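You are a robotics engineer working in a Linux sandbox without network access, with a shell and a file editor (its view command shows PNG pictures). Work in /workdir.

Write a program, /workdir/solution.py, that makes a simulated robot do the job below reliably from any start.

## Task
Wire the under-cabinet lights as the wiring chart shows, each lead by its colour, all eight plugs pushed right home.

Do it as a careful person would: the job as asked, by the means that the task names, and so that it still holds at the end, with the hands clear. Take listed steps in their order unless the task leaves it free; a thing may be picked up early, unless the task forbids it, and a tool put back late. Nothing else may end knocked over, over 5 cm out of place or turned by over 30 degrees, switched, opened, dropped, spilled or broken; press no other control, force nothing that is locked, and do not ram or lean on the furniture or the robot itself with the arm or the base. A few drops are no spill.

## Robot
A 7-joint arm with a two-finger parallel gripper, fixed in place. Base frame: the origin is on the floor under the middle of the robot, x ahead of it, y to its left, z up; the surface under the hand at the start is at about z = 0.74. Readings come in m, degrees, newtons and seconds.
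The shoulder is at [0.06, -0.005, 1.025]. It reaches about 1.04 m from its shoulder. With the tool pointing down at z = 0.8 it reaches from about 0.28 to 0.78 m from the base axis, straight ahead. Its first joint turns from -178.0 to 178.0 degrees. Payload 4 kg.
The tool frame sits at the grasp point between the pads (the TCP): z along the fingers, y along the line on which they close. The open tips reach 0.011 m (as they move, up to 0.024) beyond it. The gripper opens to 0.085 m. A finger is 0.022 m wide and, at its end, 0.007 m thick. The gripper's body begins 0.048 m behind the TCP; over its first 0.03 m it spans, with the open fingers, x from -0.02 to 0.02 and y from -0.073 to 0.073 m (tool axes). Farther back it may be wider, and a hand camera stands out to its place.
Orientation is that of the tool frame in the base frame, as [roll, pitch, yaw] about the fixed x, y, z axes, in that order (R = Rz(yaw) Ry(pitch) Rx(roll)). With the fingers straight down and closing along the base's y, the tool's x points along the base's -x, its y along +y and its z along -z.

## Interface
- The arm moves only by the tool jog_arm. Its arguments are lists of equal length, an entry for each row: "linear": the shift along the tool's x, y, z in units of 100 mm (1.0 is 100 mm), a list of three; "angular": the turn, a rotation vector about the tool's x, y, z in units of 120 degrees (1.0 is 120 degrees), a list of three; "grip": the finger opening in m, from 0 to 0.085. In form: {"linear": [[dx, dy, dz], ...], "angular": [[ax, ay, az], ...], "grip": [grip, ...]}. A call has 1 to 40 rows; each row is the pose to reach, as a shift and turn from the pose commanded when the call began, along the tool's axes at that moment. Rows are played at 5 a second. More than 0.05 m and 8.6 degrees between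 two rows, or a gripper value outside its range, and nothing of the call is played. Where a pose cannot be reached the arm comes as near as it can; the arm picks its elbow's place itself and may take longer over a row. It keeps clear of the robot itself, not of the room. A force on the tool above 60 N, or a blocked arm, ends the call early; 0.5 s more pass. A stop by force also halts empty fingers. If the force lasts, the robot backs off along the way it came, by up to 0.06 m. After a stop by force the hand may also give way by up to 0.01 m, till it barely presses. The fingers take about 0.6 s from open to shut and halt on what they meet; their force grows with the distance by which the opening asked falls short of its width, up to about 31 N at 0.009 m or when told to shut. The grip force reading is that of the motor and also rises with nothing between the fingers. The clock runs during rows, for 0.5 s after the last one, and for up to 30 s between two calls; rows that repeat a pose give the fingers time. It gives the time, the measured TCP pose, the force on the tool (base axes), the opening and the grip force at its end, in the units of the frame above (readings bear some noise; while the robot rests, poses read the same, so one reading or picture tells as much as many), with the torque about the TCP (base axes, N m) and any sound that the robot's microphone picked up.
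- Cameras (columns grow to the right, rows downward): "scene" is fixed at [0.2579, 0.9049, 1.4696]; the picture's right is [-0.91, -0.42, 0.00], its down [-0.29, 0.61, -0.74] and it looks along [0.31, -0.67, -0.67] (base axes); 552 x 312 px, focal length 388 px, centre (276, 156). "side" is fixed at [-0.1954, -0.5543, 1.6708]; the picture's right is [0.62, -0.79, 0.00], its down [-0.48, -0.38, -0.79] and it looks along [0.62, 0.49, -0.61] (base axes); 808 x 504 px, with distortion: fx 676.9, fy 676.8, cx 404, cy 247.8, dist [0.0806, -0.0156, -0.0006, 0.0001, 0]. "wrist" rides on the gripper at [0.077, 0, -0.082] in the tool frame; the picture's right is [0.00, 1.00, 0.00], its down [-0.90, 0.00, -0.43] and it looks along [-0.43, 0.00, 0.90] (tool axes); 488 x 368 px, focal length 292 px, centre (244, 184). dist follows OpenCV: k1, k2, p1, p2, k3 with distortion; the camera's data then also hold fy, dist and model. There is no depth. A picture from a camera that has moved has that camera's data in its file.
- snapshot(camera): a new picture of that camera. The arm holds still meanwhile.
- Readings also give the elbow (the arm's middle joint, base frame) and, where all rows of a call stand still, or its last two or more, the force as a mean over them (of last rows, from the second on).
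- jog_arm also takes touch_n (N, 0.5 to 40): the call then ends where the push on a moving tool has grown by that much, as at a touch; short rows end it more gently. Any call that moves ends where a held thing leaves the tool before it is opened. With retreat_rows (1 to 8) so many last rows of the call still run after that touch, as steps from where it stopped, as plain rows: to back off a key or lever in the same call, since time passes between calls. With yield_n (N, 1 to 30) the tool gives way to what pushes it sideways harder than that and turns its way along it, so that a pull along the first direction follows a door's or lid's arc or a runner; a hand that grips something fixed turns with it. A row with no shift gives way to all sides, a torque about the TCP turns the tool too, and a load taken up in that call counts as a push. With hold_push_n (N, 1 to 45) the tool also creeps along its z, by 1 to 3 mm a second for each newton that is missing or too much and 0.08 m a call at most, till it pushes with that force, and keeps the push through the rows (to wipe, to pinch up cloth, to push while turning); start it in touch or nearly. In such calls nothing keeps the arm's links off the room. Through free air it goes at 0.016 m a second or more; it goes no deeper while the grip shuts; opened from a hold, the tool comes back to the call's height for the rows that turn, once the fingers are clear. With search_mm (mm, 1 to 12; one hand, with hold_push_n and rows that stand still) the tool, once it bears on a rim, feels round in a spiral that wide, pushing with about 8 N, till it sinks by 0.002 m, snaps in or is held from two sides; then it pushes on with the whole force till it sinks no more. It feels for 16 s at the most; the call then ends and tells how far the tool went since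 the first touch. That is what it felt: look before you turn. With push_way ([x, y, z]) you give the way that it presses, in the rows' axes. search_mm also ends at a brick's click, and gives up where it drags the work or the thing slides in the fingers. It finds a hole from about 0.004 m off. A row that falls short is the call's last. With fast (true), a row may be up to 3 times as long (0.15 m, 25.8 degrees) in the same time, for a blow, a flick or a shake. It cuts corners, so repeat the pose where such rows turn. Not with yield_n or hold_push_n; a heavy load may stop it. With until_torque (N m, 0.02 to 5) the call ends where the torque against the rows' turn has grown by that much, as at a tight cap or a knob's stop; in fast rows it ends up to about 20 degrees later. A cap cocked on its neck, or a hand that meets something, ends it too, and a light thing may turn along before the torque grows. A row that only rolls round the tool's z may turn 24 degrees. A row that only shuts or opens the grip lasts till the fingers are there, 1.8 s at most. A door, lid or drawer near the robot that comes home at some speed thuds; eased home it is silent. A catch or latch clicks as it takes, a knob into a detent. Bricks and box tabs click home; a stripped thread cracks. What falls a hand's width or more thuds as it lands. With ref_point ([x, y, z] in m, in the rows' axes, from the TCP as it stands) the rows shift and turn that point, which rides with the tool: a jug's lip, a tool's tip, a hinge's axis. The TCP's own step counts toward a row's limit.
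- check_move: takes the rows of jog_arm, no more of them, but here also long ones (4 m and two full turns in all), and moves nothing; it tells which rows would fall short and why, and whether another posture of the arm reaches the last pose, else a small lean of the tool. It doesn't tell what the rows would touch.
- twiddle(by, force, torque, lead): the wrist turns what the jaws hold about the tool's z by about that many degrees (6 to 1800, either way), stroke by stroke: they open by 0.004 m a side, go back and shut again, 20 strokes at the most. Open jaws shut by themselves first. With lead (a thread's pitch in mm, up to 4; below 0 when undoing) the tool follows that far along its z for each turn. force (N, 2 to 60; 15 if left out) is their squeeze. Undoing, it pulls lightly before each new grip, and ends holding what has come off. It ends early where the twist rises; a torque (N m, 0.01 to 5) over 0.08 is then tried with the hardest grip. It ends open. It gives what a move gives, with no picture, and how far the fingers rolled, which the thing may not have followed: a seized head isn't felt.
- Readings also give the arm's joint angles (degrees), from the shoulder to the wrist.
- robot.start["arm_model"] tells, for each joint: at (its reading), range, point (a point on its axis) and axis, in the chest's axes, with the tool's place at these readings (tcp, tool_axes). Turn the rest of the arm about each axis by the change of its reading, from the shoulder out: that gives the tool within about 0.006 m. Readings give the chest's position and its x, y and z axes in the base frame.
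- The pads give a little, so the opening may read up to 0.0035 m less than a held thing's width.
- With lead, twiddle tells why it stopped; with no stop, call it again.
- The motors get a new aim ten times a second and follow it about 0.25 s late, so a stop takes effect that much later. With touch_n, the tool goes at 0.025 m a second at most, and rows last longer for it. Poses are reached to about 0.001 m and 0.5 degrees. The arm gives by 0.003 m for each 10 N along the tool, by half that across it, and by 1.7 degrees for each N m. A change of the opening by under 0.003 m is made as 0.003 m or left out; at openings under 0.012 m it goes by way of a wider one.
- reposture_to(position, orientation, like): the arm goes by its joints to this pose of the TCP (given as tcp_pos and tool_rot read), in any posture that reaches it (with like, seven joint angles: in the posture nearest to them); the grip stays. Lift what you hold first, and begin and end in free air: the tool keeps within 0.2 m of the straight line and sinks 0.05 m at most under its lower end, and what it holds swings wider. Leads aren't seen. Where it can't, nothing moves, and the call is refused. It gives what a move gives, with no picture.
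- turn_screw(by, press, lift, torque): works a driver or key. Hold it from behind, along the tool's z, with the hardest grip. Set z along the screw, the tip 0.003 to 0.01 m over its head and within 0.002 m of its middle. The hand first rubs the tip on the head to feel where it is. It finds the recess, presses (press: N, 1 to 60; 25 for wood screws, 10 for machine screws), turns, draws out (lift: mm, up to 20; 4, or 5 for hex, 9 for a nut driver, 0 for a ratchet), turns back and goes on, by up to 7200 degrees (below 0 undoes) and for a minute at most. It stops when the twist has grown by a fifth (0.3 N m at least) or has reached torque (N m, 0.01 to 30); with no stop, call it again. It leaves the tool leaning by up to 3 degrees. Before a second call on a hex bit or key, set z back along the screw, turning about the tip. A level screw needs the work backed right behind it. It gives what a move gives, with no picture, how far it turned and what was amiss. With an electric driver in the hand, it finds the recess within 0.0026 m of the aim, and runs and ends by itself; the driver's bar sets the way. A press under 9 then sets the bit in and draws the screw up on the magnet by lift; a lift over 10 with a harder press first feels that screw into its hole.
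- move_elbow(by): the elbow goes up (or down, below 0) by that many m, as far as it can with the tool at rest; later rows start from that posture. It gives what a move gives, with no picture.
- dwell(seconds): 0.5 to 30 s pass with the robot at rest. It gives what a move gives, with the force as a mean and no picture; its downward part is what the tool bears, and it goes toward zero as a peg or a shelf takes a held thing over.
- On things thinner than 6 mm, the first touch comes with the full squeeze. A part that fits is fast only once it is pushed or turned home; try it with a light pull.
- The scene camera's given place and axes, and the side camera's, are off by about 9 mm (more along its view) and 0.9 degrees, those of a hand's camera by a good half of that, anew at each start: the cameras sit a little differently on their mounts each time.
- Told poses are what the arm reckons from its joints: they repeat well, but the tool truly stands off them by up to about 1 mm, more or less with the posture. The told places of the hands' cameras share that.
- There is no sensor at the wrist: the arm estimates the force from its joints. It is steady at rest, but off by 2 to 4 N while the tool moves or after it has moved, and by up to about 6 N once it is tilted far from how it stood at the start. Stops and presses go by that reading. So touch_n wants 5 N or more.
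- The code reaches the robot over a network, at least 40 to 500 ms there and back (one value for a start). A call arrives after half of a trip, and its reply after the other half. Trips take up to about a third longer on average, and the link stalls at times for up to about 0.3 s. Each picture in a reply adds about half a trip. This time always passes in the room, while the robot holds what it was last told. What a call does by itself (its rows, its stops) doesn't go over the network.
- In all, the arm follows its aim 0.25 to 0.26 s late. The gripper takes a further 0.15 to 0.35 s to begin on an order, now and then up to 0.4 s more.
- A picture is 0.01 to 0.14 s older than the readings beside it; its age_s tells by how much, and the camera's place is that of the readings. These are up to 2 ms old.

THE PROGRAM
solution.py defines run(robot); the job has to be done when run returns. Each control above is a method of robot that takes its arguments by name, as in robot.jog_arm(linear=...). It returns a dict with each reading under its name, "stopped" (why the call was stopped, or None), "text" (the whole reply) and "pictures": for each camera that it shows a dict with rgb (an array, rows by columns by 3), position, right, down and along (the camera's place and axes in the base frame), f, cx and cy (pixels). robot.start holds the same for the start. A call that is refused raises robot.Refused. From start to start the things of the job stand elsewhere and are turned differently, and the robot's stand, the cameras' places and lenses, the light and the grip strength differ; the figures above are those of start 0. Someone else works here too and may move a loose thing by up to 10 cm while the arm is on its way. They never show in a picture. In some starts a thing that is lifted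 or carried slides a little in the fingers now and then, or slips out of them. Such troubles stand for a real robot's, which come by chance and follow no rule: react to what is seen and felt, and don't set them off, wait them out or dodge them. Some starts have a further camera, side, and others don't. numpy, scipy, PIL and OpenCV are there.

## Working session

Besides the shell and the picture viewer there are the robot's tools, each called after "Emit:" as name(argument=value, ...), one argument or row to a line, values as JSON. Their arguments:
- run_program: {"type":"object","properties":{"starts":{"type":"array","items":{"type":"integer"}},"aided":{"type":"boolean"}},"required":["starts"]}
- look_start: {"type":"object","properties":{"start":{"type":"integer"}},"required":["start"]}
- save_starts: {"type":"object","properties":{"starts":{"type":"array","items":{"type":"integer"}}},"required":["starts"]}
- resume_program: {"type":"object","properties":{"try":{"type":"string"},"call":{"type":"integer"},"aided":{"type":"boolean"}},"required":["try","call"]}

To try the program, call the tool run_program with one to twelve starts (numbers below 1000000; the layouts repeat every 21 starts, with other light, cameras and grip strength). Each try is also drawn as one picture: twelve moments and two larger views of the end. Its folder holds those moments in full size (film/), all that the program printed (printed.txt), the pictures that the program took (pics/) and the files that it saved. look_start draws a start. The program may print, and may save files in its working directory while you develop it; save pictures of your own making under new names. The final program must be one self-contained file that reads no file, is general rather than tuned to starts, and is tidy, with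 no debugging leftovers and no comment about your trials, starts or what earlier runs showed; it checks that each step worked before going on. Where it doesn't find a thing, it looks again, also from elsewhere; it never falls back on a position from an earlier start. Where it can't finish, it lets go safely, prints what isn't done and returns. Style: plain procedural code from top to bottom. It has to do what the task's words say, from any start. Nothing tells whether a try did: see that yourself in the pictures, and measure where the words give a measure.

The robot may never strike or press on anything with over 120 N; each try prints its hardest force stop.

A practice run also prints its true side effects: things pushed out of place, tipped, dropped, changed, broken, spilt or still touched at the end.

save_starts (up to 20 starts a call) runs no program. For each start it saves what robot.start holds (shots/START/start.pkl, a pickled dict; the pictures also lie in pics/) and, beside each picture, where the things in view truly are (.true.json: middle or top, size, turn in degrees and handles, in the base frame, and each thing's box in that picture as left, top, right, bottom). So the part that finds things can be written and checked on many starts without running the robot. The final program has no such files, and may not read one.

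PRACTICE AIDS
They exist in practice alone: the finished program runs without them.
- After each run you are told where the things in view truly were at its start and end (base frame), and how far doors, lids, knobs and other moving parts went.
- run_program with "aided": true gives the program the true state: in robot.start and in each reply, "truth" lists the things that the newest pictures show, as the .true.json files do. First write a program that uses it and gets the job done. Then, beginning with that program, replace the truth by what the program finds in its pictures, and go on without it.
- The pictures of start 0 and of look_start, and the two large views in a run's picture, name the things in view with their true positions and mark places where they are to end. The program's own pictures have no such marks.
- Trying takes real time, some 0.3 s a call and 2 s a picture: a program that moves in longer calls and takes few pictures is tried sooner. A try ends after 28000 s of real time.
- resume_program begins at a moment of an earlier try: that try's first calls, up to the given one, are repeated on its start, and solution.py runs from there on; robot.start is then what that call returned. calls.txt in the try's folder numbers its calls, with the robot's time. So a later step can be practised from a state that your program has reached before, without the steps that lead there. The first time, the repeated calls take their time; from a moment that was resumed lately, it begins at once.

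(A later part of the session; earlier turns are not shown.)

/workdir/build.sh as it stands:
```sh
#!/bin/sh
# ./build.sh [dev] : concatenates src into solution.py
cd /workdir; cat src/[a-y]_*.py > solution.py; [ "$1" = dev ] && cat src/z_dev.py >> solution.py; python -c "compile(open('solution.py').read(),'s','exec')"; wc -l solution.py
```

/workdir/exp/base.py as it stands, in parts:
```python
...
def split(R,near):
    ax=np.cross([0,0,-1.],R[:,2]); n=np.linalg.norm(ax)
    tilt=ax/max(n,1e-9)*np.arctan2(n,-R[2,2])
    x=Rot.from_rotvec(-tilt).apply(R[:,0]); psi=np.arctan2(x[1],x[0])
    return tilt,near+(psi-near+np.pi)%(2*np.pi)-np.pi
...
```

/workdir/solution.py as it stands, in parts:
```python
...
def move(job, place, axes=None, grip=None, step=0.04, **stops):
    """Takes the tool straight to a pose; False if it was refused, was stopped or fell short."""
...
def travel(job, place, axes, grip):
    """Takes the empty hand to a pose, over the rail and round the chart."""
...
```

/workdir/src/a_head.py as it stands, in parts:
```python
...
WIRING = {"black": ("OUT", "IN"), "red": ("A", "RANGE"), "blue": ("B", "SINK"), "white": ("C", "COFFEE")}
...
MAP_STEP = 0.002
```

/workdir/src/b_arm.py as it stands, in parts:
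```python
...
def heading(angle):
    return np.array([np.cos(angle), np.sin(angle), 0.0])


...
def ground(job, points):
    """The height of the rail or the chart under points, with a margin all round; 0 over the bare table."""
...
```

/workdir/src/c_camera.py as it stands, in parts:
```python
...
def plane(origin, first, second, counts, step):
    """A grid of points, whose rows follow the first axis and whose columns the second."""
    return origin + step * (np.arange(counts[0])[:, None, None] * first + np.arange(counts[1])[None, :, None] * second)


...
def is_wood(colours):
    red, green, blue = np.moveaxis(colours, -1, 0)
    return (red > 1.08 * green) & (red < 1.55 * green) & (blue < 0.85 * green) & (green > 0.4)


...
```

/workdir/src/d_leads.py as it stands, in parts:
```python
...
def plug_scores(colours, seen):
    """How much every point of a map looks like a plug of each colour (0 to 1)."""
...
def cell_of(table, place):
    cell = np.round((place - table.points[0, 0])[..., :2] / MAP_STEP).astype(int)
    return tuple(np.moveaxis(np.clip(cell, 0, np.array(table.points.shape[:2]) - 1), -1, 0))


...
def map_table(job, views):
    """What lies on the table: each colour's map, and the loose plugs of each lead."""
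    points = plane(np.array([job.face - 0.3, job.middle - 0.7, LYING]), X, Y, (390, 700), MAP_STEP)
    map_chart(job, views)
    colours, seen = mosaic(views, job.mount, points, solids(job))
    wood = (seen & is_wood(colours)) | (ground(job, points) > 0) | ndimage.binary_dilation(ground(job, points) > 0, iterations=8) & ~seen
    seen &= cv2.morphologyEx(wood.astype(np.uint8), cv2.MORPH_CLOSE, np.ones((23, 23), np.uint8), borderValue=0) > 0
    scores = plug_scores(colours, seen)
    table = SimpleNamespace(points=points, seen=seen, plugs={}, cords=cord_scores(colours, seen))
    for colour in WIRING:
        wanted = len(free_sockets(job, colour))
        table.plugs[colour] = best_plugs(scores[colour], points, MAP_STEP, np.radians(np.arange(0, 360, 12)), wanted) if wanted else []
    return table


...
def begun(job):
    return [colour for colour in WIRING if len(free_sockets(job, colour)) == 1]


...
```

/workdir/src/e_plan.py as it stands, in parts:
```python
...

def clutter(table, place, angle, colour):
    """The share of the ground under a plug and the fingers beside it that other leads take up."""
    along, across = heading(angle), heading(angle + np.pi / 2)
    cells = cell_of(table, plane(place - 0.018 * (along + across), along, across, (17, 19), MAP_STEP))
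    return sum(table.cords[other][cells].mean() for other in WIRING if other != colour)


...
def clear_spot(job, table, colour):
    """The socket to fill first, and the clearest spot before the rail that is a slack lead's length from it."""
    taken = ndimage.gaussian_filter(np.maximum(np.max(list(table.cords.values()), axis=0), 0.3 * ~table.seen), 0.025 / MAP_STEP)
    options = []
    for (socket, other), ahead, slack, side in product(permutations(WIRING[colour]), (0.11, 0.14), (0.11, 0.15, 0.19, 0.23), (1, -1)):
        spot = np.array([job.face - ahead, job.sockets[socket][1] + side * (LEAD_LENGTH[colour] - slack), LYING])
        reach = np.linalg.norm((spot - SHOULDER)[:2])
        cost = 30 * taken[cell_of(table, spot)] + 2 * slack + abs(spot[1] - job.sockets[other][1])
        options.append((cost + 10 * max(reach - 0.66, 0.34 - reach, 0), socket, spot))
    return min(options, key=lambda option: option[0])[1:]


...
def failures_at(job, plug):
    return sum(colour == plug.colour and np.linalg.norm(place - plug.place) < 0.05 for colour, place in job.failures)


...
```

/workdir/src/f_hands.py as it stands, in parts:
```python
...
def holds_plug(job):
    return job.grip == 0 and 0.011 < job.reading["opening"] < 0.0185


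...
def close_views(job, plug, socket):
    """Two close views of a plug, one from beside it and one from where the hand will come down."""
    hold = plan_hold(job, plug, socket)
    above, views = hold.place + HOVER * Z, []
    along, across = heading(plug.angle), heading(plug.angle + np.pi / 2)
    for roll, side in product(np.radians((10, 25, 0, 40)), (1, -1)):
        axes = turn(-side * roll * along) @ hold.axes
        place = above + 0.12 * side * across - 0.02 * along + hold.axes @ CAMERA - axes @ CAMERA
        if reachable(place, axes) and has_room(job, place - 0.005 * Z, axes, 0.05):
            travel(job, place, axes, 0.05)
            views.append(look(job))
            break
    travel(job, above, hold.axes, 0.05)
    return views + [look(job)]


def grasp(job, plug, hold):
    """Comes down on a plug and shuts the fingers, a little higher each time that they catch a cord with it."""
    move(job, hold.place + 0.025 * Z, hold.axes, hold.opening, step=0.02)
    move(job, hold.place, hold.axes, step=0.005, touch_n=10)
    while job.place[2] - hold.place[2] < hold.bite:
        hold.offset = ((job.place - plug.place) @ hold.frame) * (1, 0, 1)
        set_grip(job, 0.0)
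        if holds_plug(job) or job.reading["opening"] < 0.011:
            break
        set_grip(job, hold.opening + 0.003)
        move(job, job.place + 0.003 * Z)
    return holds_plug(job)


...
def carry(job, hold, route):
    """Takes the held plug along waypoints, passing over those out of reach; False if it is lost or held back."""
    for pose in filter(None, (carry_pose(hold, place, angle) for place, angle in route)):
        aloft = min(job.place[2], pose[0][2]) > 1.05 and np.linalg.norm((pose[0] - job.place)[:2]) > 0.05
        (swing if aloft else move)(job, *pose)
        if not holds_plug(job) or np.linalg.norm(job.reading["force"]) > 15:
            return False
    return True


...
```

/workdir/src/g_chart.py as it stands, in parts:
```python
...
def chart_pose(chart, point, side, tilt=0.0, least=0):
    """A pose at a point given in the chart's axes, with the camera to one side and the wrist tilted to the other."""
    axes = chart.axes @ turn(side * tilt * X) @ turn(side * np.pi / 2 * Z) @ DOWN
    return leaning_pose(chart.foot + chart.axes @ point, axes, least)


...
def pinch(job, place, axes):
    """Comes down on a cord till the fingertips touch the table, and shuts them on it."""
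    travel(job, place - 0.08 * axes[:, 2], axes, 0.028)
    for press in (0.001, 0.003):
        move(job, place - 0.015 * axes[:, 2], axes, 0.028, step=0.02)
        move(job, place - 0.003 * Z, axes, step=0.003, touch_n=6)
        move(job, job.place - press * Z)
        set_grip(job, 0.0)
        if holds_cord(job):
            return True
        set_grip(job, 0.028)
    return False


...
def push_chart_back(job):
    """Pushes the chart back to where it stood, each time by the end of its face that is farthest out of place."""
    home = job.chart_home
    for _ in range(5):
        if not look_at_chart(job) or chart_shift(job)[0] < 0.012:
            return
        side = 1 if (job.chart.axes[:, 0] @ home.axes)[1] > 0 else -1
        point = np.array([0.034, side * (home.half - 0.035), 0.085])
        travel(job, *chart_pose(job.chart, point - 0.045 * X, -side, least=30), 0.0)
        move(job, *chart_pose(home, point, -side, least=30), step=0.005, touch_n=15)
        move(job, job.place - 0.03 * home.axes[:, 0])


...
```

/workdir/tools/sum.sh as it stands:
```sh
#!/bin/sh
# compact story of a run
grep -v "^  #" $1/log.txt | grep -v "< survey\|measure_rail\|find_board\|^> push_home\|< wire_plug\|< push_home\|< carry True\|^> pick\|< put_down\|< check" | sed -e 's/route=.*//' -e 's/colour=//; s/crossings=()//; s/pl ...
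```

Emit:
run_program(
  starts=[64,66,70,73,75,77,78,79,80,81,82,83],
)

```text
start 64: the program ran to its end; ended at 440 s after 264 calls; force stops 0; side effects: none; picture: runs/040_start64/film.png
truly, at the start (base frame, m): black lead middle [0.626, 0.31, 0.744]; black plug middle [0.612, 0.497, 0.747], turned -89.0 degrees; black plug middle [0.555, 0.146, 0.748], turned -135.0 degrees; red lead middle [0.617, 0.149, 0.743]; red plug middle [0.575, 0.398, 0.747], turned 114.0 degrees; red plug middle [0.66, -0.099, 0.747], turned -101.0 degrees; blue lead middle [0.636, 0.294, 0.744]; blue plug middle [0.654, 0.585, 0.747], turned -29.0 degrees; blue plug middle [0.58, 0.008, 0.747], turned -123.0 degrees; white lead middle [0.716, 0.12, 0.743]; white plug middle [0.697, 0.382, 0.747], turned -82.0 degrees; white plug middle [0.734, -0.143, 0.747], turned -88.0 degrees
truly, at the end (base frame, m): black lead middle [0.357, 0.408, 0.755]; black plug middle [0.455, 0.328, 0.774], turned -8.0 degrees; black plug middle [0.455, 0.475, 0.774], turned 34.0 degrees; red lead middle [0.334, 0.161, 0.757]; red plug middle [0.455, 0.025, 0.774], turned 90.0 degrees; red plug middle [0.455, 0.276, 0.774], turned 142.0 degrees; blue lead middle [0.336, 0.41, 0.753]; blue plug middle [0.455, 0.224, 0.774], turned -90.0 degrees; blue plug middle [0.455, 0.605, 0.774], turned 152.0 degrees; white lead middle [0.332, 0.037, 0.754]; white plug middle [0.455, 0.172, 0.774], turned 177.0 degrees; white plug middle [0.455, -0.105, 0.774], turned 92.0 degrees
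All eight plugs are home.
[] real 479s

start 66: the program ran to its end; ended at 830 s after 431 calls; force stops 0; side effects: none; picture: runs/040_start66/film.png
truly, at the start (base frame, m): black lead middle [0.739, 0.285, 0.743]; black plug middle [0.785, 0.472, 0.747], turned -116.0 degrees; black plug middle [0.693, 0.097, 0.747], turned 139.0 degrees; red lead middle [0.615, 0.131, 0.743]; red plug middle [0.617, 0.384, 0.747], turned -120.0 degrees; red plug middle [0.613, -0.121, 0.747], turned -126.0 degrees; blue lead middle [0.78, 0.195, 0.744]; blue plug middle [0.844, 0.479, 0.747], turned -98.0 degrees; blue plug middle [0.716, -0.086, 0.747], turned -145.0 degrees; white lead middle [0.765, 0.032, 0.745]; white plug middle [0.69, 0.283, 0.747], turned -87.0 degrees; white plug middle [0.817, -0.221, 0.747], turned -72.0 degrees
truly, at the end (base frame, m): black lead middle [0.406, 0.303, 0.756]; black plug middle [0.505, 0.375, 0.774], turned -90.0 degrees; black plug middle [0.505, 0.228, 0.774], turned 5.0 degrees; red lead middle [0.385, 0.055, 0.753]; red plug middle [0.504, -0.075, 0.774], turned -82.0 degrees; red plug middle [0.505, 0.176, 0.774], turned -133.0 degrees; blue lead middle [0.384, 0.316, 0.754]; blue plug middle [0.504, 0.505, 0.774], turned -100.0 degrees; blue plug middle [0.505, 0.124, 0.774], turned 119.0 degrees; white lead middle [0.401, -0.06, 0.77]; white plug middle [0.505, 0.072, 0.774], turned -32.0 degrees; white plug middle [0.504, -0.205, 0.775], turned -90.0 degrees
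All eight plugs are home.
['black', 'black', 'black'] real 824s

start 70: the program ran to its end; ended at 656 s after 358 calls; force stops 0; side effects: none; picture: runs/040_start70/film.png
truly, at the start (base frame, m): black lead middle [0.609, 0.365, 0.743]; black plug middle [0.635, 0.556, 0.747], turned -103.0 degrees; black plug middle [0.583, 0.174, 0.747], turned -128.0 degrees; red lead middle [0.61, 0.155, 0.743]; red plug middle [0.631, 0.407, 0.747], turned -145.0 degrees; red plug middle [0.589, -0.097, 0.747], turned 140.0 degrees; blue lead middle [0.679, 0.373, 0.743]; blue plug middle [0.75, 0.657, 0.747], turned 98.0 degrees; blue plug middle [0.587, 0.097, 0.748], turned -116.0 degrees; white lead middle [0.736, 0.218, 0.745]; white plug middle [0.679, 0.472, 0.748], turned -82.0 degrees; white plug middle [0.781, -0.035, 0.747], turned 162.0 degrees
truly, at the end (base frame, m): black lead middle [0.357, 0.459, 0.757]; black plug middle [0.454, 0.378, 0.774], turned 165.0 degrees; black plug middle [0.455, 0.525, 0.774], turned 34.0 degrees; red lead middle [0.337, 0.209, 0.752]; red plug middle [0.455, 0.326, 0.774], turned 13.0 degrees; red plug middle [0.455, 0.075, 0.774], turned -44.0 degrees; blue lead middle [0.371, 0.435, 0.759]; blue plug middle [0.455, 0.274, 0.774], turned 6.0 degrees; blue plug middle [0.455, 0.655, 0.774], turned -90.0 degrees; white lead middle [0.337, 0.079, 0.761]; white plug middle [0.454, 0.222, 0.774], turned 158.0 degrees; white plug middle [0.454, -0.055, 0.775], turned -170.0 degrees
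All eight plugs are home.
[] real 705s

start 73: the program ran to its end; ended at 529 s after 316 calls; force stops 0; side effects: none; picture: runs/040_start73/film.png
truly, at the start (base frame, m): black lead middle [0.656, 0.307, 0.744]; black plug middle [0.709, 0.492, 0.747], turned 156.0 degrees; black plug middle [0.602, 0.122, 0.748], turned -107.0 degrees; red lead middle [0.616, 0.22, 0.743]; red plug middle [0.63, 0.472, 0.747], turned -103.0 degrees; red plug middle [0.603, -0.032, 0.747], turned -114.0 degrees; blue lead middle [0.726, 0.311, 0.743]; blue plug middle [0.773, 0.6, 0.747], turned -95.0 degrees; blue plug middle [0.678, 0.023, 0.747], turned -125.0 degrees; white lead middle [0.568, 0.041, 0.743]; white plug middle [0.562, 0.304, 0.747], turned -84.0 degrees; white plug middle [0.574, -0.222, 0.747], turned -79.0 degrees
truly, at the end (base frame, m): black lead middle [0.356, 0.408, 0.757]; black plug middle [0.455, 0.475, 0.774], turned -73.0 degrees; black plug middle [0.455, 0.328, 0.774], turned -5.0 degrees; red lead middle [0.333, 0.148, 0.757]; red plug middle [0.455, 0.025, 0.774], turned -177.0 degrees; red plug middle [0.454, 0.276, 0.773], turned 176.0 degrees; blue lead middle [0.333, 0.413, 0.753]; blue plug middle [0.455, 0.605, 0.774], turned -90.0 degrees; blue plug middle [0.455, 0.224, 0.773], turned -174.0 degrees; white lead middle [0.331, 0.033, 0.754]; white plug middle [0.454, 0.172, 0.773], turned -90.0 degrees; white plug middle [0.455, -0.105, 0.774], turned -158.0 degrees
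All eight plugs are home.
['black'] real 555s

start 75: the program ran to its end; ended at 534 s after 292 calls; force stops 0; side effects: none; picture: runs/040_start75/film.png
truly, at the start (base frame, m): black lead middle [0.639, 0.35, 0.743]; black plug middle [0.63, 0.542, 0.747], turned -62.0 degrees; black plug middle [0.648, 0.157, 0.747], turned -94.0 degrees; red lead middle [0.6, 0.084, 0.743]; red plug middle [0.571, 0.335, 0.747], turned -112.0 degrees; red plug middle [0.63, -0.167, 0.747], turned -119.0 degrees; blue lead middle [0.686, 0.34, 0.743]; blue plug middle [0.697, 0.633, 0.747], turned -94.0 degrees; blue plug middle [0.673, 0.048, 0.748], turned -94.0 degrees; white lead middle [0.677, 0.121, 0.743]; white plug middle [0.673, 0.384, 0.747], turned 54.0 degrees; white plug middle [0.676, -0.142, 0.747], turned 91.0 degrees
truly, at the end (base frame, m): black lead middle [0.356, 0.408, 0.757]; black plug middle [0.455, 0.475, 0.773], turned 9.0 degrees; black plug middle [0.454, 0.328, 0.774], turned 10.0 degrees; red lead middle [0.335, 0.155, 0.753]; red plug middle [0.455, 0.276, 0.774], turned -20.0 degrees; red plug middle [0.455, 0.025, 0.774], turned -160.0 degrees; blue lead middle [0.333, 0.412, 0.755]; blue plug middle [0.455, 0.605, 0.774], turned -90.0 degrees; blue plug middle [0.455, 0.224, 0.774], turned -143.0 degrees; white lead middle [0.332, 0.037, 0.755]; white plug middle [0.454, -0.105, 0.775], turned 156.0 degrees; white plug middle [0.455, 0.172, 0.775], turned -3.0 degrees
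All eight plugs are home.
['blue'] real 576s

start 77: the program ran to its end; ended at 442 s after 264 calls; force stops 0; side effects: none; picture: runs/040_start77/film.png
truly, at the start (base frame, m): black lead middle [0.618, 0.373, 0.744]; black plug middle [0.617, 0.564, 0.747], turned 10.0 degrees; black plug middle [0.667, 0.189, 0.75], turned -176.0 degrees; red lead middle [0.617, 0.186, 0.744]; red plug middle [0.628, 0.438, 0.747], turned -119.0 degrees; red plug middle [0.597, -0.064, 0.747], turned -111.0 degrees; blue lead middle [0.667, 0.323, 0.743]; blue plug middle [0.654, 0.616, 0.747], turned -84.0 degrees; blue plug middle [0.68, 0.031, 0.747], turned -152.0 degrees; white lead middle [0.604, 0.114, 0.743]; white plug middle [0.562, 0.372, 0.747], turned -82.0 degrees; white plug middle [0.646, -0.144, 0.747], turned -85.0 degrees
truly, at the end (base frame, m): black lead middle [0.357, 0.408, 0.757]; black plug middle [0.455, 0.328, 0.774], turned -163.0 degrees; black plug middle [0.455, 0.475, 0.774], turned -164.0 degrees; red lead middle [0.335, 0.155, 0.753]; red plug middle [0.455, 0.276, 0.774], turned -165.0 degrees; red plug middle [0.455, 0.025, 0.773], turned -175.0 degrees; blue lead middle [0.334, 0.412, 0.755]; blue plug middle [0.455, 0.605, 0.774], turned -90.0 degrees; blue plug middle [0.455, 0.224, 0.774], turned -26.0 degrees; white lead middle [0.332, 0.026, 0.757]; white plug middle [0.454, 0.172, 0.775], turned -90.0 degrees; white plug middle [0.455, -0.105, 0.774], turned -12.0 degrees
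All eight plugs are home.
[] real 492s

start 78: the program ran to its end; ended at 424 s after 262 calls; force stops 0; side effects: none; picture: runs/040_start78/film.png
truly, at the start (base frame, m): black lead middle [0.658, 0.283, 0.743]; black plug middle [0.68, 0.475, 0.747], turned -104.0 degrees; black plug middle [0.636, 0.092, 0.747], turned -132.0 degrees; red lead middle [0.624, -0.052, 0.743]; red plug middle [0.628, 0.2, 0.747], turned -125.0 degrees; red plug middle [0.62, -0.305, 0.747], turned -134.0 degrees; blue lead middle [0.72, 0.254, 0.743]; blue plug middle [0.698, 0.545, 0.747], turned -86.0 degrees; blue plug middle [0.74, -0.037, 0.747], turned -99.0 degrees; white lead middle [0.752, 0.113, 0.743]; white plug middle [0.753, 0.376, 0.747], turned 88.0 degrees; white plug middle [0.75, -0.15, 0.747], turned 95.0 degrees
truly, at the end (base frame, m): black lead middle [0.406, 0.308, 0.758]; black plug middle [0.505, 0.375, 0.774], turned 179.0 degrees; black plug middle [0.504, 0.228, 0.774], turned -19.0 degrees; red lead middle [0.385, 0.055, 0.753]; red plug middle [0.505, -0.075, 0.774], turned -15.0 degrees; red plug middle [0.505, 0.176, 0.774], turned -35.0 degrees; blue lead middle [0.384, 0.312, 0.755]; blue plug middle [0.505, 0.505, 0.774], turned -90.0 degrees; blue plug middle [0.505, 0.124, 0.774], turned 29.0 degrees; white lead middle [0.382, -0.063, 0.754]; white plug middle [0.505, 0.072, 0.774], turned 175.0 degrees; white plug middle [0.505, -0.205, 0.774], turned -2.0 degrees
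All eight plugs are home.
[] real 458s

start 79: the program ran to its end; ended at 491 s after 297 calls; force stops 0; side effects: none; picture: runs/040_start79/film.png
truly, at the start (base frame, m): black lead middle [0.593, 0.338, 0.743]; black plug middle [0.584, 0.531, 0.747], turned -92.0 degrees; black plug middle [0.602, 0.146, 0.747], turned -117.0 degrees; red lead middle [0.625, 0.176, 0.743]; red plug middle [0.617, 0.429, 0.747], turned -117.0 degrees; red plug middle [0.633, -0.077, 0.747], turned -124.0 degrees; blue lead middle [0.723, 0.221, 0.743]; blue plug middle [0.674, 0.509, 0.747], turned -74.0 degrees; blue plug middle [0.76, -0.068, 0.747], turned -112.0 degrees; white lead middle [0.686, 0.174, 0.744]; white plug middle [0.711, 0.435, 0.747], turned -106.0 degrees; white plug middle [0.67, -0.088, 0.747], turned -95.0 degrees
truly, at the end (base frame, m): black lead middle [0.357, 0.408, 0.756]; black plug middle [0.455, 0.328, 0.774], turned -4.0 degrees; black plug middle [0.455, 0.475, 0.774], turned 177.0 degrees; red lead middle [0.334, 0.151, 0.754]; red plug middle [0.455, 0.276, 0.774], turned -90.0 degrees; red plug middle [0.455, 0.025, 0.774], turned -146.0 degrees; blue lead middle [0.334, 0.412, 0.755]; blue plug middle [0.455, 0.605, 0.774], turned -90.0 degrees; blue plug middle [0.454, 0.224, 0.775], turned 6.0 degrees; white lead middle [0.331, 0.033, 0.756]; white plug middle [0.455, 0.172, 0.774], turned -90.0 degrees; white plug middle [0.455, -0.105, 0.774], turned -179.0 degrees
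All eight plugs are home.
['black'] real 541s

start 80: the program ran to its end; ended at 473 s after 277 calls; force stops 0; side effects: none; picture: runs/040_start80/film.png
truly, at the start (base frame, m): black lead middle [0.597, 0.26, 0.744]; black plug middle [0.603, 0.453, 0.747], turned 128.0 degrees; black plug middle [0.564, 0.07, 0.748], turned -100.0 degrees; red lead middle [0.615, 0.029, 0.743]; red plug middle [0.573, 0.277, 0.747], turned -163.0 degrees; red plug middle [0.657, -0.22, 0.747], turned 114.0 degrees; blue lead middle [0.635, 0.251, 0.743]; blue plug middle [0.651, 0.542, 0.747], turned -69.0 degrees; blue plug middle [0.61, -0.04, 0.748], turned -99.0 degrees; white lead middle [0.716, 0.053, 0.743]; white plug middle [0.707, 0.315, 0.747], turned -84.0 degrees; white plug middle [0.725, -0.21, 0.747], turned -90.0 degrees; wiring chart middle [0.842, 0.168, 0.873], turned -93.0 degrees
truly, at the end (base frame, m): black lead middle [0.357, 0.308, 0.757]; black plug middle [0.455, 0.228, 0.774], turned 154.0 degrees; black plug middle [0.455, 0.375, 0.774], turned 41.0 degrees; red lead middle [0.335, 0.059, 0.754]; red plug middle [0.455, -0.075, 0.774], turned -133.0 degrees; red plug middle [0.455, 0.176, 0.773], turned 173.0 degrees; blue lead middle [0.334, 0.313, 0.753]; blue plug middle [0.455, 0.505, 0.774], turned -90.0 degrees; blue plug middle [0.455, 0.124, 0.774], turned -174.0 degrees; white lead middle [0.333, -0.059, 0.754]; white plug middle [0.455, 0.072, 0.774], turned 56.0 degrees; white plug middle [0.455, -0.205, 0.774], turned 32.0 degrees
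All eight plugs are home.
[] real 512s

start 81: the program ran to its end; ended at 432 s after 263 calls; force stops 0; side effects: none; picture: runs/040_start81/film.png
truly, at the start (base frame, m): black lead middle [0.704, 0.299, 0.745]; black plug middle [0.753, 0.485, 0.747], turned 180.0 degrees; black plug middle [0.654, 0.114, 0.747], turned -124.0 degrees; red lead middle [0.623, 0.247, 0.749]; red plug middle [0.612, 0.493, 0.747], turned -78.0 degrees; red plug middle [0.625, 0.002, 0.749], turned -100.0 degrees; blue lead middle [0.702, 0.365, 0.743]; blue plug middle [0.69, 0.656, 0.747], turned -71.0 degrees; blue plug middle [0.72, 0.073, 0.747], turned -137.0 degrees; white lead middle [0.644, 0.044, 0.743]; white plug middle [0.639, 0.302, 0.747], turned -122.0 degrees; white plug middle [0.67, -0.214, 0.747], turned -94.0 degrees
truly, at the end (base frame, m): black lead middle [0.407, 0.409, 0.757]; black plug middle [0.505, 0.475, 0.774], turned 26.0 degrees; black plug middle [0.505, 0.328, 0.774], turned 48.0 degrees; red lead middle [0.385, 0.155, 0.753]; red plug middle [0.505, 0.276, 0.774], turned -125.0 degrees; red plug middle [0.505, 0.025, 0.774], turned 164.0 degrees; blue lead middle [0.384, 0.412, 0.755]; blue plug middle [0.505, 0.605, 0.774], turned -90.0 degrees; blue plug middle [0.505, 0.224, 0.774], turned -165.0 degrees; white lead middle [0.382, 0.034, 0.756]; white plug middle [0.504, 0.172, 0.775], turned -90.0 degrees; white plug middle [0.505, -0.105, 0.774], turned -177.0 degrees
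All eight plugs are home.
[] real 476s

start 82: the program ran to its end; ended at 497 s after 267 calls; force stops 0; side effects: none; picture: runs/040_start82/film.png
truly, at the start (base frame, m): black lead middle [0.627, 0.421, 0.743]; black plug middle [0.604, 0.612, 0.747], turned -94.0 degrees; black plug middle [0.649, 0.229, 0.747], turned -121.0 degrees; red lead middle [0.603, 0.115, 0.743]; red plug middle [0.57, 0.366, 0.747], turned -112.0 degrees; red plug middle [0.635, -0.135, 0.747], turned -118.0 degrees; blue lead middle [0.722, 0.324, 0.743]; blue plug middle [0.763, 0.612, 0.747], turned -127.0 degrees; blue plug middle [0.656, 0.044, 0.748], turned -116.0 degrees; white lead middle [0.681, 0.15, 0.743]; white plug middle [0.679, 0.412, 0.747], turned -108.0 degrees; white plug middle [0.683, -0.112, 0.747], turned -95.0 degrees
truly, at the end (base frame, m): black lead middle [0.356, 0.408, 0.757]; black plug middle [0.455, 0.475, 0.774], turned -4.0 degrees; black plug middle [0.454, 0.328, 0.775], turned 3.0 degrees; red lead middle [0.335, 0.155, 0.753]; red plug middle [0.455, 0.276, 0.774], turned 40.0 degrees; red plug middle [0.455, 0.025, 0.774], turned 158.0 degrees; blue lead middle [0.335, 0.419, 0.753]; blue plug middle [0.455, 0.224, 0.774], turned -137.0 degrees; blue plug middle [0.455, 0.605, 0.774], turned -170.0 degrees; white lead middle [0.333, 0.042, 0.755]; white plug middle [0.454, -0.105, 0.774], turned 172.0 degrees; white plug middle [0.455, 0.172, 0.774], turned -1.0 degrees
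All eight plugs are home.
[] real 521s

start 83: the program ran to its end; ended at 547 s after 268 calls; force stops 0; side effects: none; picture: runs/040_start83/film.png
truly, at the start (base frame, m): black lead middle [0.649, 0.178, 0.744]; black plug middle [0.638, 0.37, 0.747], turned -15.0 degrees; black plug middle [0.661, -0.014, 0.749], turned -177.0 degrees; red lead middle [0.673, -0.028, 0.743]; red plug middle [0.692, 0.224, 0.747], turned -118.0 degrees; red plug middle [0.654, -0.279, 0.747], turned -141.0 degrees; blue lead middle [0.73, 0.192, 0.743]; blue plug middle [0.732, 0.485, 0.747], turned -87.0 degrees; blue plug middle [0.727, -0.101, 0.747], turned -116.0 degrees; white lead middle [0.653, 0.071, 0.744]; white plug middle [0.681, 0.332, 0.747], turned -180.0 degrees; white plug middle [0.632, -0.191, 0.747], turned -85.0 degrees
truly, at the end (base frame, m): black lead middle [0.407, 0.308, 0.756]; black plug middle [0.505, 0.228, 0.773], turned -5.0 degrees; black plug middle [0.505, 0.375, 0.774], turned -169.0 degrees; red lead middle [0.384, 0.061, 0.756]; red plug middle [0.504, 0.176, 0.773], turned -12.0 degrees; red plug middle [0.505, -0.075, 0.774], turned -90.0 degrees; blue lead middle [0.384, 0.312, 0.754]; blue plug middle [0.505, 0.505, 0.774], turned -90.0 degrees; blue plug middle [0.505, 0.124, 0.774], turned 179.0 degrees; white lead middle [0.382, -0.063, 0.752]; white plug middle [0.505, 0.072, 0.774], turned -10.0 degrees; white plug middle [0.504, -0.205, 0.773], turned -175.0 degrees
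All eight plugs are home.
[] real 554s
```

```bash
cd /workdir; cp -r src exp/src_v2c; for r in runs/040_*; do echo "${r#runs/} $(grep -o 'heard: [a-z ]*' $r/log.txt | sort | uniq -c | tr -s ' \n' ' ') $(grep -c 'out of reach' $r/log.txt) oor $(grep -c 'stopped' $r/log.txt) stopped; $(tail -1 $r/log.txt | cut -c1-50)"; done; for s in 66 73 75 79; do echo == $s; tools/sum.sh runs/040_start$s | cut -c1-130 | grep -n "" | grep -B3 "pick None\|carry False\|missed\|jammed\|> unplug" | head -30; done; grep -h "> draw_cord\|< chart" runs/040_start66/log.txt runs/040_start70/log.txt | sed 's/{place.*crossings=[^}]*}//' | cut -c1-90
```

```text
040_start64  8 heard: snap  0 oor 0 stopped; chart {foot=(0.7486,0.2962,0.74) half=0.211} failu
040_start66  1 heard: pop 9 heard: snap  0 oor 3 stopped; chart {foot=(0.8074,0.114,0.74) half=0.206} failur
040_start70  8 heard: snap  1 oor 0 stopped; chart {foot=(0.731,0.373,0.74) half=0.211} failure
040_start73  2 heard: snap 6 heard: snap  0 oor 2 stopped; chart {foot=(0.7586,0.226,0.74) half=0.204} failur
040_start75  1 heard: pop 9 heard: snap  0 oor 0 stopped; chart {foot=(0.746,0.2038,0.74) half=0.210} failur
040_start77  8 heard: snap  0 oor 0 stopped; chart {foot=(0.7684,0.1707,0.74) half=0.210} failu
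040_start78  8 heard: snap  0 oor 0 stopped; chart {foot=(0.8057,0.1285,0.74) half=0.205} failu
040_start79  8 heard: snap  0 oor 0 stopped; chart {foot=(0.7622,0.2002,0.74) half=0.212} failu
040_start80  8 heard: snap  0 oor 0 stopped; chart {foot=(0.7498,0.1739,0.74) half=0.204} failu
040_start81  8 heard: snap  0 oor 0 stopped; chart {foot=(0.7938,0.3265,0.74) half=0.211} failu
040_start82  8 heard: snap  0 oor 0 stopped; chart {foot=(0.7532,0.1886,0.74) half=0.210} failu
040_start83  8 heard: snap  0 oor 0 stopped; chart {foot=(0.7996,0.2103,0.74) half=0.210} failu
== 66
20:< push home
21:< plan_next {(0.4702,0.522,0.7475) angle=1.676 seat=None black } socket=OUT spot=(0.4702,0.522,0.7475) 
22:< measure_plug {black place=(0.4714,0.5175,0.75) angle=1.815 tilt=-0.170}
23:< pick None
24:< plan_next {(0.4702,0.522,0.7475) angle=1.676 seat=None black } socket=OUT spot=(0.4702,0.522,0.7475) 
25:< measure_plug {black place=(0.4719,0.517,0.7483) angle=1.792 tilt=-0.053}
26:< pick None
27:< plan_next {plug={black place=(0.5031,0.228,0.7755) angle=0.000 seat=IN} socket=IN spot=(0.4082,0.383,0.7475) 
28:> unplug {black place=(0.5031,0.228,0.7755) angle=0.000 seat=IN}
--
59:< plan_next {(0.3982,-0.292,0.7475) angle=5.445 seat=None white } socket=COFFEE spot=(0.3982,-0.292,0.7475) 
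60:< measure_plug {white place=(0.3984,-0.2912,0.7506) angle=5.495 tilt=-0.061}
61:< pick {pitch=0.140 opening=0.026 offset=(-0.0049,0,0.016) bite=0.008 cost=0.000}
62:< push missed
63:< push missed
== 73
9:< plan_next {(0.6014,0.12,0.7475) angle=4.398 seat=None black } socket=IN spot=(0.3594,0.5633,0.7475) 
10:< measure_plug {black place=(0.6025,0.122,0.7475) angle=4.400 tilt=0.002}
11:< pick {pitch=0.140 opening=0.026 offset=(-0.0051,0,0.0201) bite=0.005 cost=0.000}
12:< push missed
13:< push jammed
== 75
27:< pick {pitch=0.140 opening=0.026 offset=(-0.0044,0,0.0186) bite=0.005 cost=0.000}
28:< push home
29:< plan_next {plug={blue place=(0.4538,0.2238,0.7755) angle=0.000 seat=B} socket=B spot=(0.3588,0.5788,0.7475) 
30:> unplug {blue place=(0.4538,0.2238,0.7755) angle=0.000 seat=B}
== 79
5:< plan_next {(0.3483,0.2202,0.7475) angle=5.236 seat=None black } socket=IN spot=(0.3483,0.2202,0.7475) 
6:< measure_plug {black place=(0.35,0.2184,0.7491) angle=5.275 tilt=-0.104}
7:< pick {pitch=0.140 opening=0.026 offset=(-0.0046,0,0.0179) bite=0.006 cost=0.000}
8:< push jammed
> draw_cord  {foot=(0.8065,0.109,0.74) half=0.209}
< chart True {foot=(0.6948,0.077,0.74) half=0.204} yaw 13.3
< chart True {foot=(0.7955,0.127,0.74) half=0.212} yaw -6.3
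< chart True {foot=(0.8005,0.121,0.74) half=0.214} yaw -4.8
> draw_cord  {foot=(0.8065,0.109,0.74) half=0.209}
< chart True {foot=(0.7645,0.103,0.74) half=0.214} yaw 5.8
< chart True {foot=(0.8073,0.114,0.74) half=0.214} yaw -1.4
< chart False {foot=(0.8074,0.114,0.74) half=0.206} yaw -1.5
> draw_cord  {foot=(0.738,0.374,0.74) half=0.212}
< chart True {foot=(0.631,0.331,0.74) half=0.206} yaw 18.9
< chart True {foot=(0.7314,0.392,0.74) half=0.214} yaw -0.7
> draw_cord  {foot=(0.738,0.374,0.74) half=0.212}
< chart True {foot=(0.7131,0.37,0.74) half=0.214} yaw 2.8
< chart True {foot=(0.7302,0.378,0.74) half=0.214} yaw -0.4
< chart False {foot=(0.731,0.373,0.74) half=0.211} yaw -0.7
```

```bash
cd /workdir && for r in 040_start75 037_start56 037_start58; do echo == $r; grep -B60 -m1 "> unplug" runs/$r/log.txt | grep "pic \|< survey" | tail -16 | cut -c1-330 | tr '\n' ';' | tr -s ' '; echo; done; grep -h "stopped\|out of reach" runs/040_start{66,70,73}/log.txt | cut -c1-220
```

```text
== 040_start75
 #204 pic 42; #206 pic 43; #208 pic 44; #210 pic 45; #212 pic 46; #214 pic 47;< survey {plugs={black:[] red:[] blue:[{place=(0.6968,0.6318,0.7475) angle=1.466 tilt=0.000 seat=None colour=blue crossings=()} {place=(0.7008,0.0478,0.7475) angle=5.027 tilt=0.000 seat=None colour=blue crossings=()}] white:[]}}; #216 pic 48; #219 pic 49; #241 pic 50;< survey {plugs={black:[] red:[] blue:[{place=(0.4448,0.5478,0.7475) angle=0.628 tilt=0.000 seat=None colour=blue crossings=()}] white:[]}};
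== 037_start56
 #283 pic 72; #285 pic 73; #287 pic 74; #289 pic 75; #291 pic 76; #293 pic 77;< survey {plugs={black:[] red:[] blue:[{place=(0.6529,0.6154,0.7475) angle=1.676 tilt=0.000 seat=None colour=blue crossings=()} {place=(0.6789,0.0314,0.7475) angle=4.817 tilt=0.000 seat=None colour=blue crossings=()}] white:[]}}; #295 pic 78; #298 pic 79; scene pic 80 tcp (0.5892,0.5478,1.431) ; scene pic 81 tcp (0.378,0.6156,1.431) ; #313 pic 82; #322 pic 83;< survey {plugs={black:[] red:[] blue:[{place=(0.4449,0.5814,0.7475) angle=0.628 tilt=0.000 seat=None colour=blue crossings=()}] white:[]}};
== 037_start58
 #209 pic 54; #211 pic 55; #213 pic 56; #215 pic 57; #217 pic 58; #219 pic 59;< survey {plugs={black:[] red:[] blue:[{place=(0.6721,0.51,0.7475) angle=1.676 tilt=0.000 seat=None colour=blue crossings=()} {place=(0.7581,-0.068,0.7475) angle=4.817 tilt=0.000 seat=None colour=blue crossings=()}] white:[]}}; #221 pic 60; #223 pic 61; scene pic 62 tcp (0.6444,0.4883,1.431) ; scene pic 63 tcp (0.3783,0.6159,1.429) ; #240 pic 64; #249 pic 65;< survey {plugs={black:[] red:[] blue:[{place=(0.4501,0.562,0.7475) angle=1.676 tilt=0.000 seat=None colour=blue crossings=()}] white:[]}};
  #189 t358/365 (0.4696,0.5096,0.8003) F(-0.2,2.5,3.2) o21.2 J(30,55,-35,82,43,35,23) stopped in row 4: the force on the tool changed by as much as was asked; the commanded pose now lies on the row's line, as far along a
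  #206 t394/393 (0.4702,0.5134,0.7989) F(0.4,-0.2,3.6) o26.4 J(36,58,-35,70,43,52,23) stopped in row 3: the force on the tool changed by as much as was asked; the commanded pose now lies on the row's line, as far along a
  #279 t532/526 (0.81,-0.1208,0.7656) F(-0.5,1,2.8) o28.7 J(-6,74,13,29,-14,69,-81) stopped in row 7: the force on the tool changed by as much as was asked; the commanded pose now lies on the row's line, as far along as 
  #174 t317/348 (0.4482,0.6519,0.9193) F(-0.6,-1.2,0.4) o85.3 J(61,73,0,2,4,95,-60) out of reach, approached as far as the arm can: row 3 (row 3: joint 4 at its end (1 is at the shoulder); short by 0.021 m and 0.0 degree
  #125 t228/235 (0.4471,0.3277,0.7928) F(-3.7,0,2.3) o14.9 J(48,43,9,94,-5,42,-36) stops so far: 1 | stopped in row 2: the arm was blocked; the commanded pose is now the measured one
  #131 t235/246 (0.3541,0.3276,0.7732) F(-0.8,-1.7,0.2) o14.9 J(60,38,11,113,-2,24,-49) stops so far: 1 | stopped in row 5: the force on the tool changed by as much as was asked; the commanded pose now lies on the row's 
```

```bash
cd /workdir && ./build.sh && python - <<'E'
import ast,re
s=open('solution.py').read(); t=ast.parse(s)
used={n.id for n in ast.walk(t) if isinstance(n,ast.Name) and isinstance(n.ctx,ast.Load)}
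top=[n.name for n in t.body if isinstance(n,ast.FunctionDef)]+[x.id for n in t.body if isinstance(n,ast.Assign) for g in n.targets for x in ast.walk(g) if isinstance(x,ast.Name)]+[(a.asname or a.name) for n in t.body if isinstance(n,(ast.Import,ast.ImportFrom)) for a in n.names]
print('unused top',[n for n in top if n not in used])
for f in t.body:
    if isinstance(f,ast.FunctionDef):
        ld={n.id for n in ast.walk(f) if isinstance(n,ast.Name) and isinstance(n.ctx,ast.Load)}
        st={n.id for n in ast.walk(f) if isinstance(n,ast.Name) and isinstance(n.ctx,ast.Store)}|{a.arg for a in f.args.args}
        if st-ld-{'_'}: print(f.name,st-ld-{'_'})
L=s.split('\n'); print(len(L),'lines; longest',sorted(map(len,L))[-12:], sum(len(l)>130 for l in L))
print([l for l in L if re.search(r'\bopen\(|pickle|truth|print\(|trial|earlier',l)])
print([ (i,L[i-2],L[i-1]) for i,l in enumerate(L) if l.startswith('# -----') and (L[i-1] or L[i-2])])
E
grep -n ".\{133,\}" solution.py
```

```text
1057 solution.py
unused top ['run']
1058 lines; longest [130, 130, 131, 132, 132, 133, 134, 134, 135, 136, 137, 137] 10
['        print("Not done: the rail\'s sockets weren\'t found, so nothing was plugged in.")', '        print("All eight plugs are home.")', '        print(f"Not done: no plug is home in {missing}." if missing else "Not done: a plug doesn\'t look to be right home.")', '        print("Not done: the chart isn\'t back where it stood.")']
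[(632, '    return table', ''), (777, '    return min(options, key=lambda option: option[0])[1] if options else None', ''), (924, '    return step', '')]
578:    wood = (seen & is_wood(colours)) | (ground(job, points) > 0) | ndimage.binary_dilation(ground(job, points) > 0, iterations=8) & ~seen
584:        table.plugs[colour] = best_plugs(scores[colour], points, MAP_STEP, np.radians(np.arange(0, 360, 12)), wanted) if wanted else []
701:    return [(np.array([job.face - 0.1, home[1] + 0.02 * side, CARRIED]), -side * np.radians(30)), (home - 0.025 * X + 0.045 * Z, 0.0)]
722:    for (socket, other), ahead, slack, side in product(permutations(WIRING[colour]), (0.11, 0.14), (0.11, 0.15, 0.19, 0.23), (1, -1)):
760:    """The next step: a begun lead is finished, or taken out again if its loose plug can't be had; else the topmost lead is begun."""
773:                trouble = hold.cost + 5 * clutter(table, plug.place, plug.angle, colour) + 2 * failures_at(job, plug) + 3 * (far is None)
962:    """Pinches a caught cord beside the chart and tilts the hand, so that the knuckle holds the chart and the tips draw the cord out."""
```

```bash
cd /workdir && for r in runs/0{20,37,38,40}_*; do awk -v r=$r '/^[<>]/{last=$1" "$2} /out of reach/{print r, last, substr($0, index($0,"short by"), 40)}' $r/log.txt; done | sort -k2 | cut -c6- | head -20; python - <<'E'
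def sub(path, old, new):
    s = open(path).read(); assert s.count(old) == 1, (path, old, s.count(old)); open(path, 'w').write(s.replace(old, new))
for p in ('e_plan','f_hands','g_chart'):
    s=open(f'src/{p}.py').read(); open(f'src/{p}.py','w').write('\n\n'+s.lstrip('\n'))
sub('src/d_leads.py','''    wood = (seen & is_wood(colours)) | (ground(job, points) > 0) | ndimage.binary_dilation(ground(job, points) > 0, iterations=8) & ~seen
    seen &= cv2.morphologyEx(wood.astype''','''    taken = ground(job, points) > 0
    top = (seen & is_wood(colours)) | taken | (~seen & ndimage.binary_dilation(taken, iterations=8))
    seen &= cv2.morphologyEx(top.astype''')
sub('src/d_leads.py','''    scores = plug_scores(colours, seen)
    table =''','''    scores, angles = plug_scores(colours, seen), np.radians(np.arange(0, 360, 12))
    table =''')
sub('src/d_leads.py','MAP_STEP, np.radians(np.arange(0, 360, 12)), wanted)','MAP_STEP, angles, wanted)')
sub('src/e_plan.py','''-side * np.radians(30)), (home - 0.025''','''-side * np.radians(30)),
            (home - 0.025''')
sub('src/e_plan.py','''    options = []
    for (socket, other), ahead, slack, side in product(permutations(WIRING[colour]), (0.11, 0.14), (0.11, 0.15, 0.19, 0.23), (1, -1)):''','''    options, slacks = [], (0.11, 0.15, 0.19, 0.23)
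    for (socket, other), ahead, slack, side in product(permutations(WIRING[colour]), (0.11, 0.14), slacks, (1, -1)):''')
sub('src/e_plan.py','''"""The next step: a begun lead is finished, or taken out again if its loose plug can't be had; else the topmost lead is begun."""''','''"""The next step, or None if no plug can be taken.

    A begun lead is finished, or taken out again if its loose plug can't be had; else the topmost lead is begun."""''')
sub('src/e_plan.py','''                trouble = hold.cost + 5 * clutter(table, plug.place, plug.angle, colour) + 2 * failures_at(job, plug) + 3 * (far is None)
                buried = np.sum(5.0 - 3.0 * plug.crossings) - 7 * (colour == job.lifted)
                options.append((trouble + buried + 4 * (np.mean([end.place[0] for end in plugs]) - job.face), step))''','''                awkward = hold.cost + 5 * clutter(table, plug) + 2 * failures_at(job, plug) + 3 * (far is None)
                buried = np.sum(5.0 - 3.0 * plug.crossings) - 7 * (colour == job.lifted)
                options.append((awkward + buried + 4 * (np.mean([end.place[0] for end in plugs]) - job.face), step))''')
sub('src/e_plan.py','''def clutter(table, place, angle, colour):''','''def clutter(table, plug):''')
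sub('src/e_plan.py','''    along, across = heading(angle), heading(angle + np.pi / 2)
    cells = cell_of(table, plane(place - 0.018 * (along + across), along, across, (17, 19), MAP_STEP))
    return sum(table.cords[other][cells].mean() for other in WIRING if other != colour)''','''    along, across = heading(plug.angle), heading(plug.angle + np.pi / 2)
    cells = cell_of(table, plane(plug.place - 0.018 * (along + across), along, across, (17, 19), MAP_STEP))
    return sum(table.cords[other][cells].mean() for other in WIRING if other != plug.colour)''')
sub('src/g_chart.py','''"""Pinches a caught cord beside the chart and tilts the hand, so that the knuckle holds the chart and the tips draw the cord out."""''','''"""Pinches a caught cord beside the chart and tilts the hand: the knuckle holds the chart, the tips draw the cord out."""''')
sub('src/f_hands.py','''        if not holds_plug(job) or np.linalg.norm(job.reading["force"]) > 15:''','''        if job.reading["stopped"] or not holds_plug(job) or np.linalg.norm(job.reading["force"]) > 15:''')
E
grep -n "^def \|^# ---" src/f_hands.py | head -3; ./build.sh
```

```text
020_start50 < wire_plug short by 0.021 m and 0.0 degrees)
037_start49 < wire_plug short by 0.021 m and 0.0 degrees)
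040_start70 < wire_plug short by 0.021 m and 0.0 degrees)
3:# ---------------------------------------------------------------- handling
5:def holds_plug(job):
9:def let_go(job):
1064 solution.py
```

```bash
cd /workdir && python - <<'E'
def sub(path, old, new):
    s = open(path).read(); assert s.count(old) == 1, (path, old, s.count(old)); open(path, 'w').write(s.replace(old, new))
sub('src/f_hands.py','''    move(job, hold.place + 0.025 * Z, hold.axes, hold.opening, step=0.02)
''','''    if not move(job, hold.place + 0.025 * Z, hold.axes, hold.opening, step=0.02):
        return False
''')
sub('src/g_chart.py','''    travel(job, place - 0.08 * axes[:, 2], axes, 0.028)
    for press in (0.001, 0.003):''','''    if not travel(job, place - 0.08 * axes[:, 2], axes, 0.028):
        return False
    for deeper in (0.001, 0.003):''')
sub('src/g_chart.py','job.place - press * Z','job.place - deeper * Z')
sub('src/g_chart.py','''        travel(job, *chart_pose(job.chart, point - 0.045 * X, -side, least=30), 0.0)
        move(job, *chart_pose(home, point, -side, least=30), step=0.005, touch_n=15)
''','''        if travel(job, *chart_pose(job.chart, point - 0.045 * X, -side, least=30), 0.0):
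            move(job, *chart_pose(home, point, -side, least=30), step=0.005, touch_n=15)
''')
E
./build.sh; cp solution.py exp/final_a.py; python -c "import solution" && tail -95 solution.py
```

```text
1066 solution.py
    cord = (plug.cord - job.chart.foot) @ job.chart.axes
    side, edge = np.sign(cord[caught_points(job, plug), 1].mean()), home.half
    back = cord[np.argmin(abs(side * cord[:, 1] - edge - 0.02)), 0]
    if pinch(job, *chart_pose(job.chart, (back, side * (edge + 0.02), 0.001), side)):
        for share in np.linspace(0, 1, 7)[1:]:
            tilt = share * np.radians(60)
            point = (back - share * (back + 0.015), side * (edge + 0.015 + 0.8 * KNUCKLE * np.sin(tilt)),
                     0.005 + 0.8 * KNUCKLE * (1 - np.cos(tilt)))
            if not (move(job, *chart_pose(home, point, side, tilt), step=0.004) and holds_cord(job)
                    and np.linalg.norm(job.reading["force"]) < 15):
                break
        for point in ((-0.015, side * (edge + 0.09), 0.02), (-0.09, side * (edge + 0.06), 0.008)):
            move(job, *chart_pose(home, point, side), step=0.01)
    set_grip(job, 0.028)
    rise(job, BOX_TOP + 0.02)


def look_at_chart(job):
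    """Takes the hand back from the chart and over its top, and notes where it stands; False if it isn't seen whole."""
    for height in (job.place[2] - TIP, TABLE + CHART_HEIGHT + 0.05):
        move(job, *leaning_pose(np.array([job.place[0] - 0.05, job.place[1], height]), job.axes))
    views = []
    for shift in (0.13, 0.2, 0.05):
        views += look_at(job, [job.chart.foot - shift * X], 0.5)
        if map_chart(job, views):
            return True
    return False


def chart_shift(job):
    """The way from the middle of the chart to where it stood at first, in the chart's axes there."""
    now, home = (chart.foot + CHART_DEPTH / 2 * chart.axes[:, 0] for chart in (job.chart, job.chart_home))
    return (home - now) @ job.chart_home.axes


def push_chart_back(job):
    """Pushes the chart back to where it stood, each time by the end of its face that is farthest out of place."""
    home = job.chart_home
    for _ in range(5):
        if not look_at_chart(job) or chart_shift(job)[0] < 0.012:
            return
        side = 1 if (job.chart.axes[:, 0] @ home.axes)[1] > 0 else -1
        point = np.array([0.034, side * (home.half - 0.035), 0.085])
        if travel(job, *chart_pose(job.chart, point - 0.045 * X, -side, least=30), 0.0):
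            move(job, *chart_pose(home, point, -side, least=30), step=0.005, touch_n=15)
        move(job, job.place - 0.03 * home.axes[:, 0])


def free_cord(job, table):
    """Draws a caught cord one stroke out from under the chart and puts the chart back; False if no cord is caught."""
    plug = next((plugs[0] for plugs in table.plugs.values() if plugs and caught_points(job, plugs[0]).any()), None)
    if plug:
        job.caught.append(plug.colour)
        job.chart_home = job.chart_home or job.chart
        draw_cord(job, plug, job.chart_home)
        push_chart_back(job)
    return plug is not None


# ---------------------------------------------------------------- the job

def wire_leads(job):
    """Works plug by plug, looking anew before each, till all are seen to be home; False if it gives up."""
    while len(job.failures) < 12 and len(job.caught) < 7:
        if len(job.home) < len(SOCKETS):
            table = survey(job)
            step = plan_next(job, table)
            if not step and free_cord(job, table):
                continue
        else:
            step = check_sockets(job)
            if not step and len(job.home) == len(SOCKETS):
                return True
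        done = step is not None and wire_plug(job, step)
        if not done or step.plug.seat:
            job.failures.append((step.plug.colour, step.plug.place) if step else (None, None))
    return False


def run(robot):
    place, axes = pose_of(robot.start)
    job = SimpleNamespace(robot=robot, reading=robot.start, place=place, axes=axes, grip=OPEN,
                          chart=None, chart_home=None, caught=[], home=[], failures=[], lifted=None, spot=None)
    if not learn_rail(job):
        print("Not done: the rail's sockets weren't found, so nothing was plugged in.")
        return
    finished = wire_leads(job)
    rise(job, HIGH)
    missing = ", ".join(name for name in SOCKETS if name not in job.home)
    if finished:
        print("All eight plugs are home.")
    else:
        print(f"Not done: no plug is home in {missing}." if missing else "Not done: a plug doesn't look to be right home.")
    if job.chart_home and np.linalg.norm(chart_shift(job)) > 0.05:
        print("Not done: the chart isn't back where it stood.")
```

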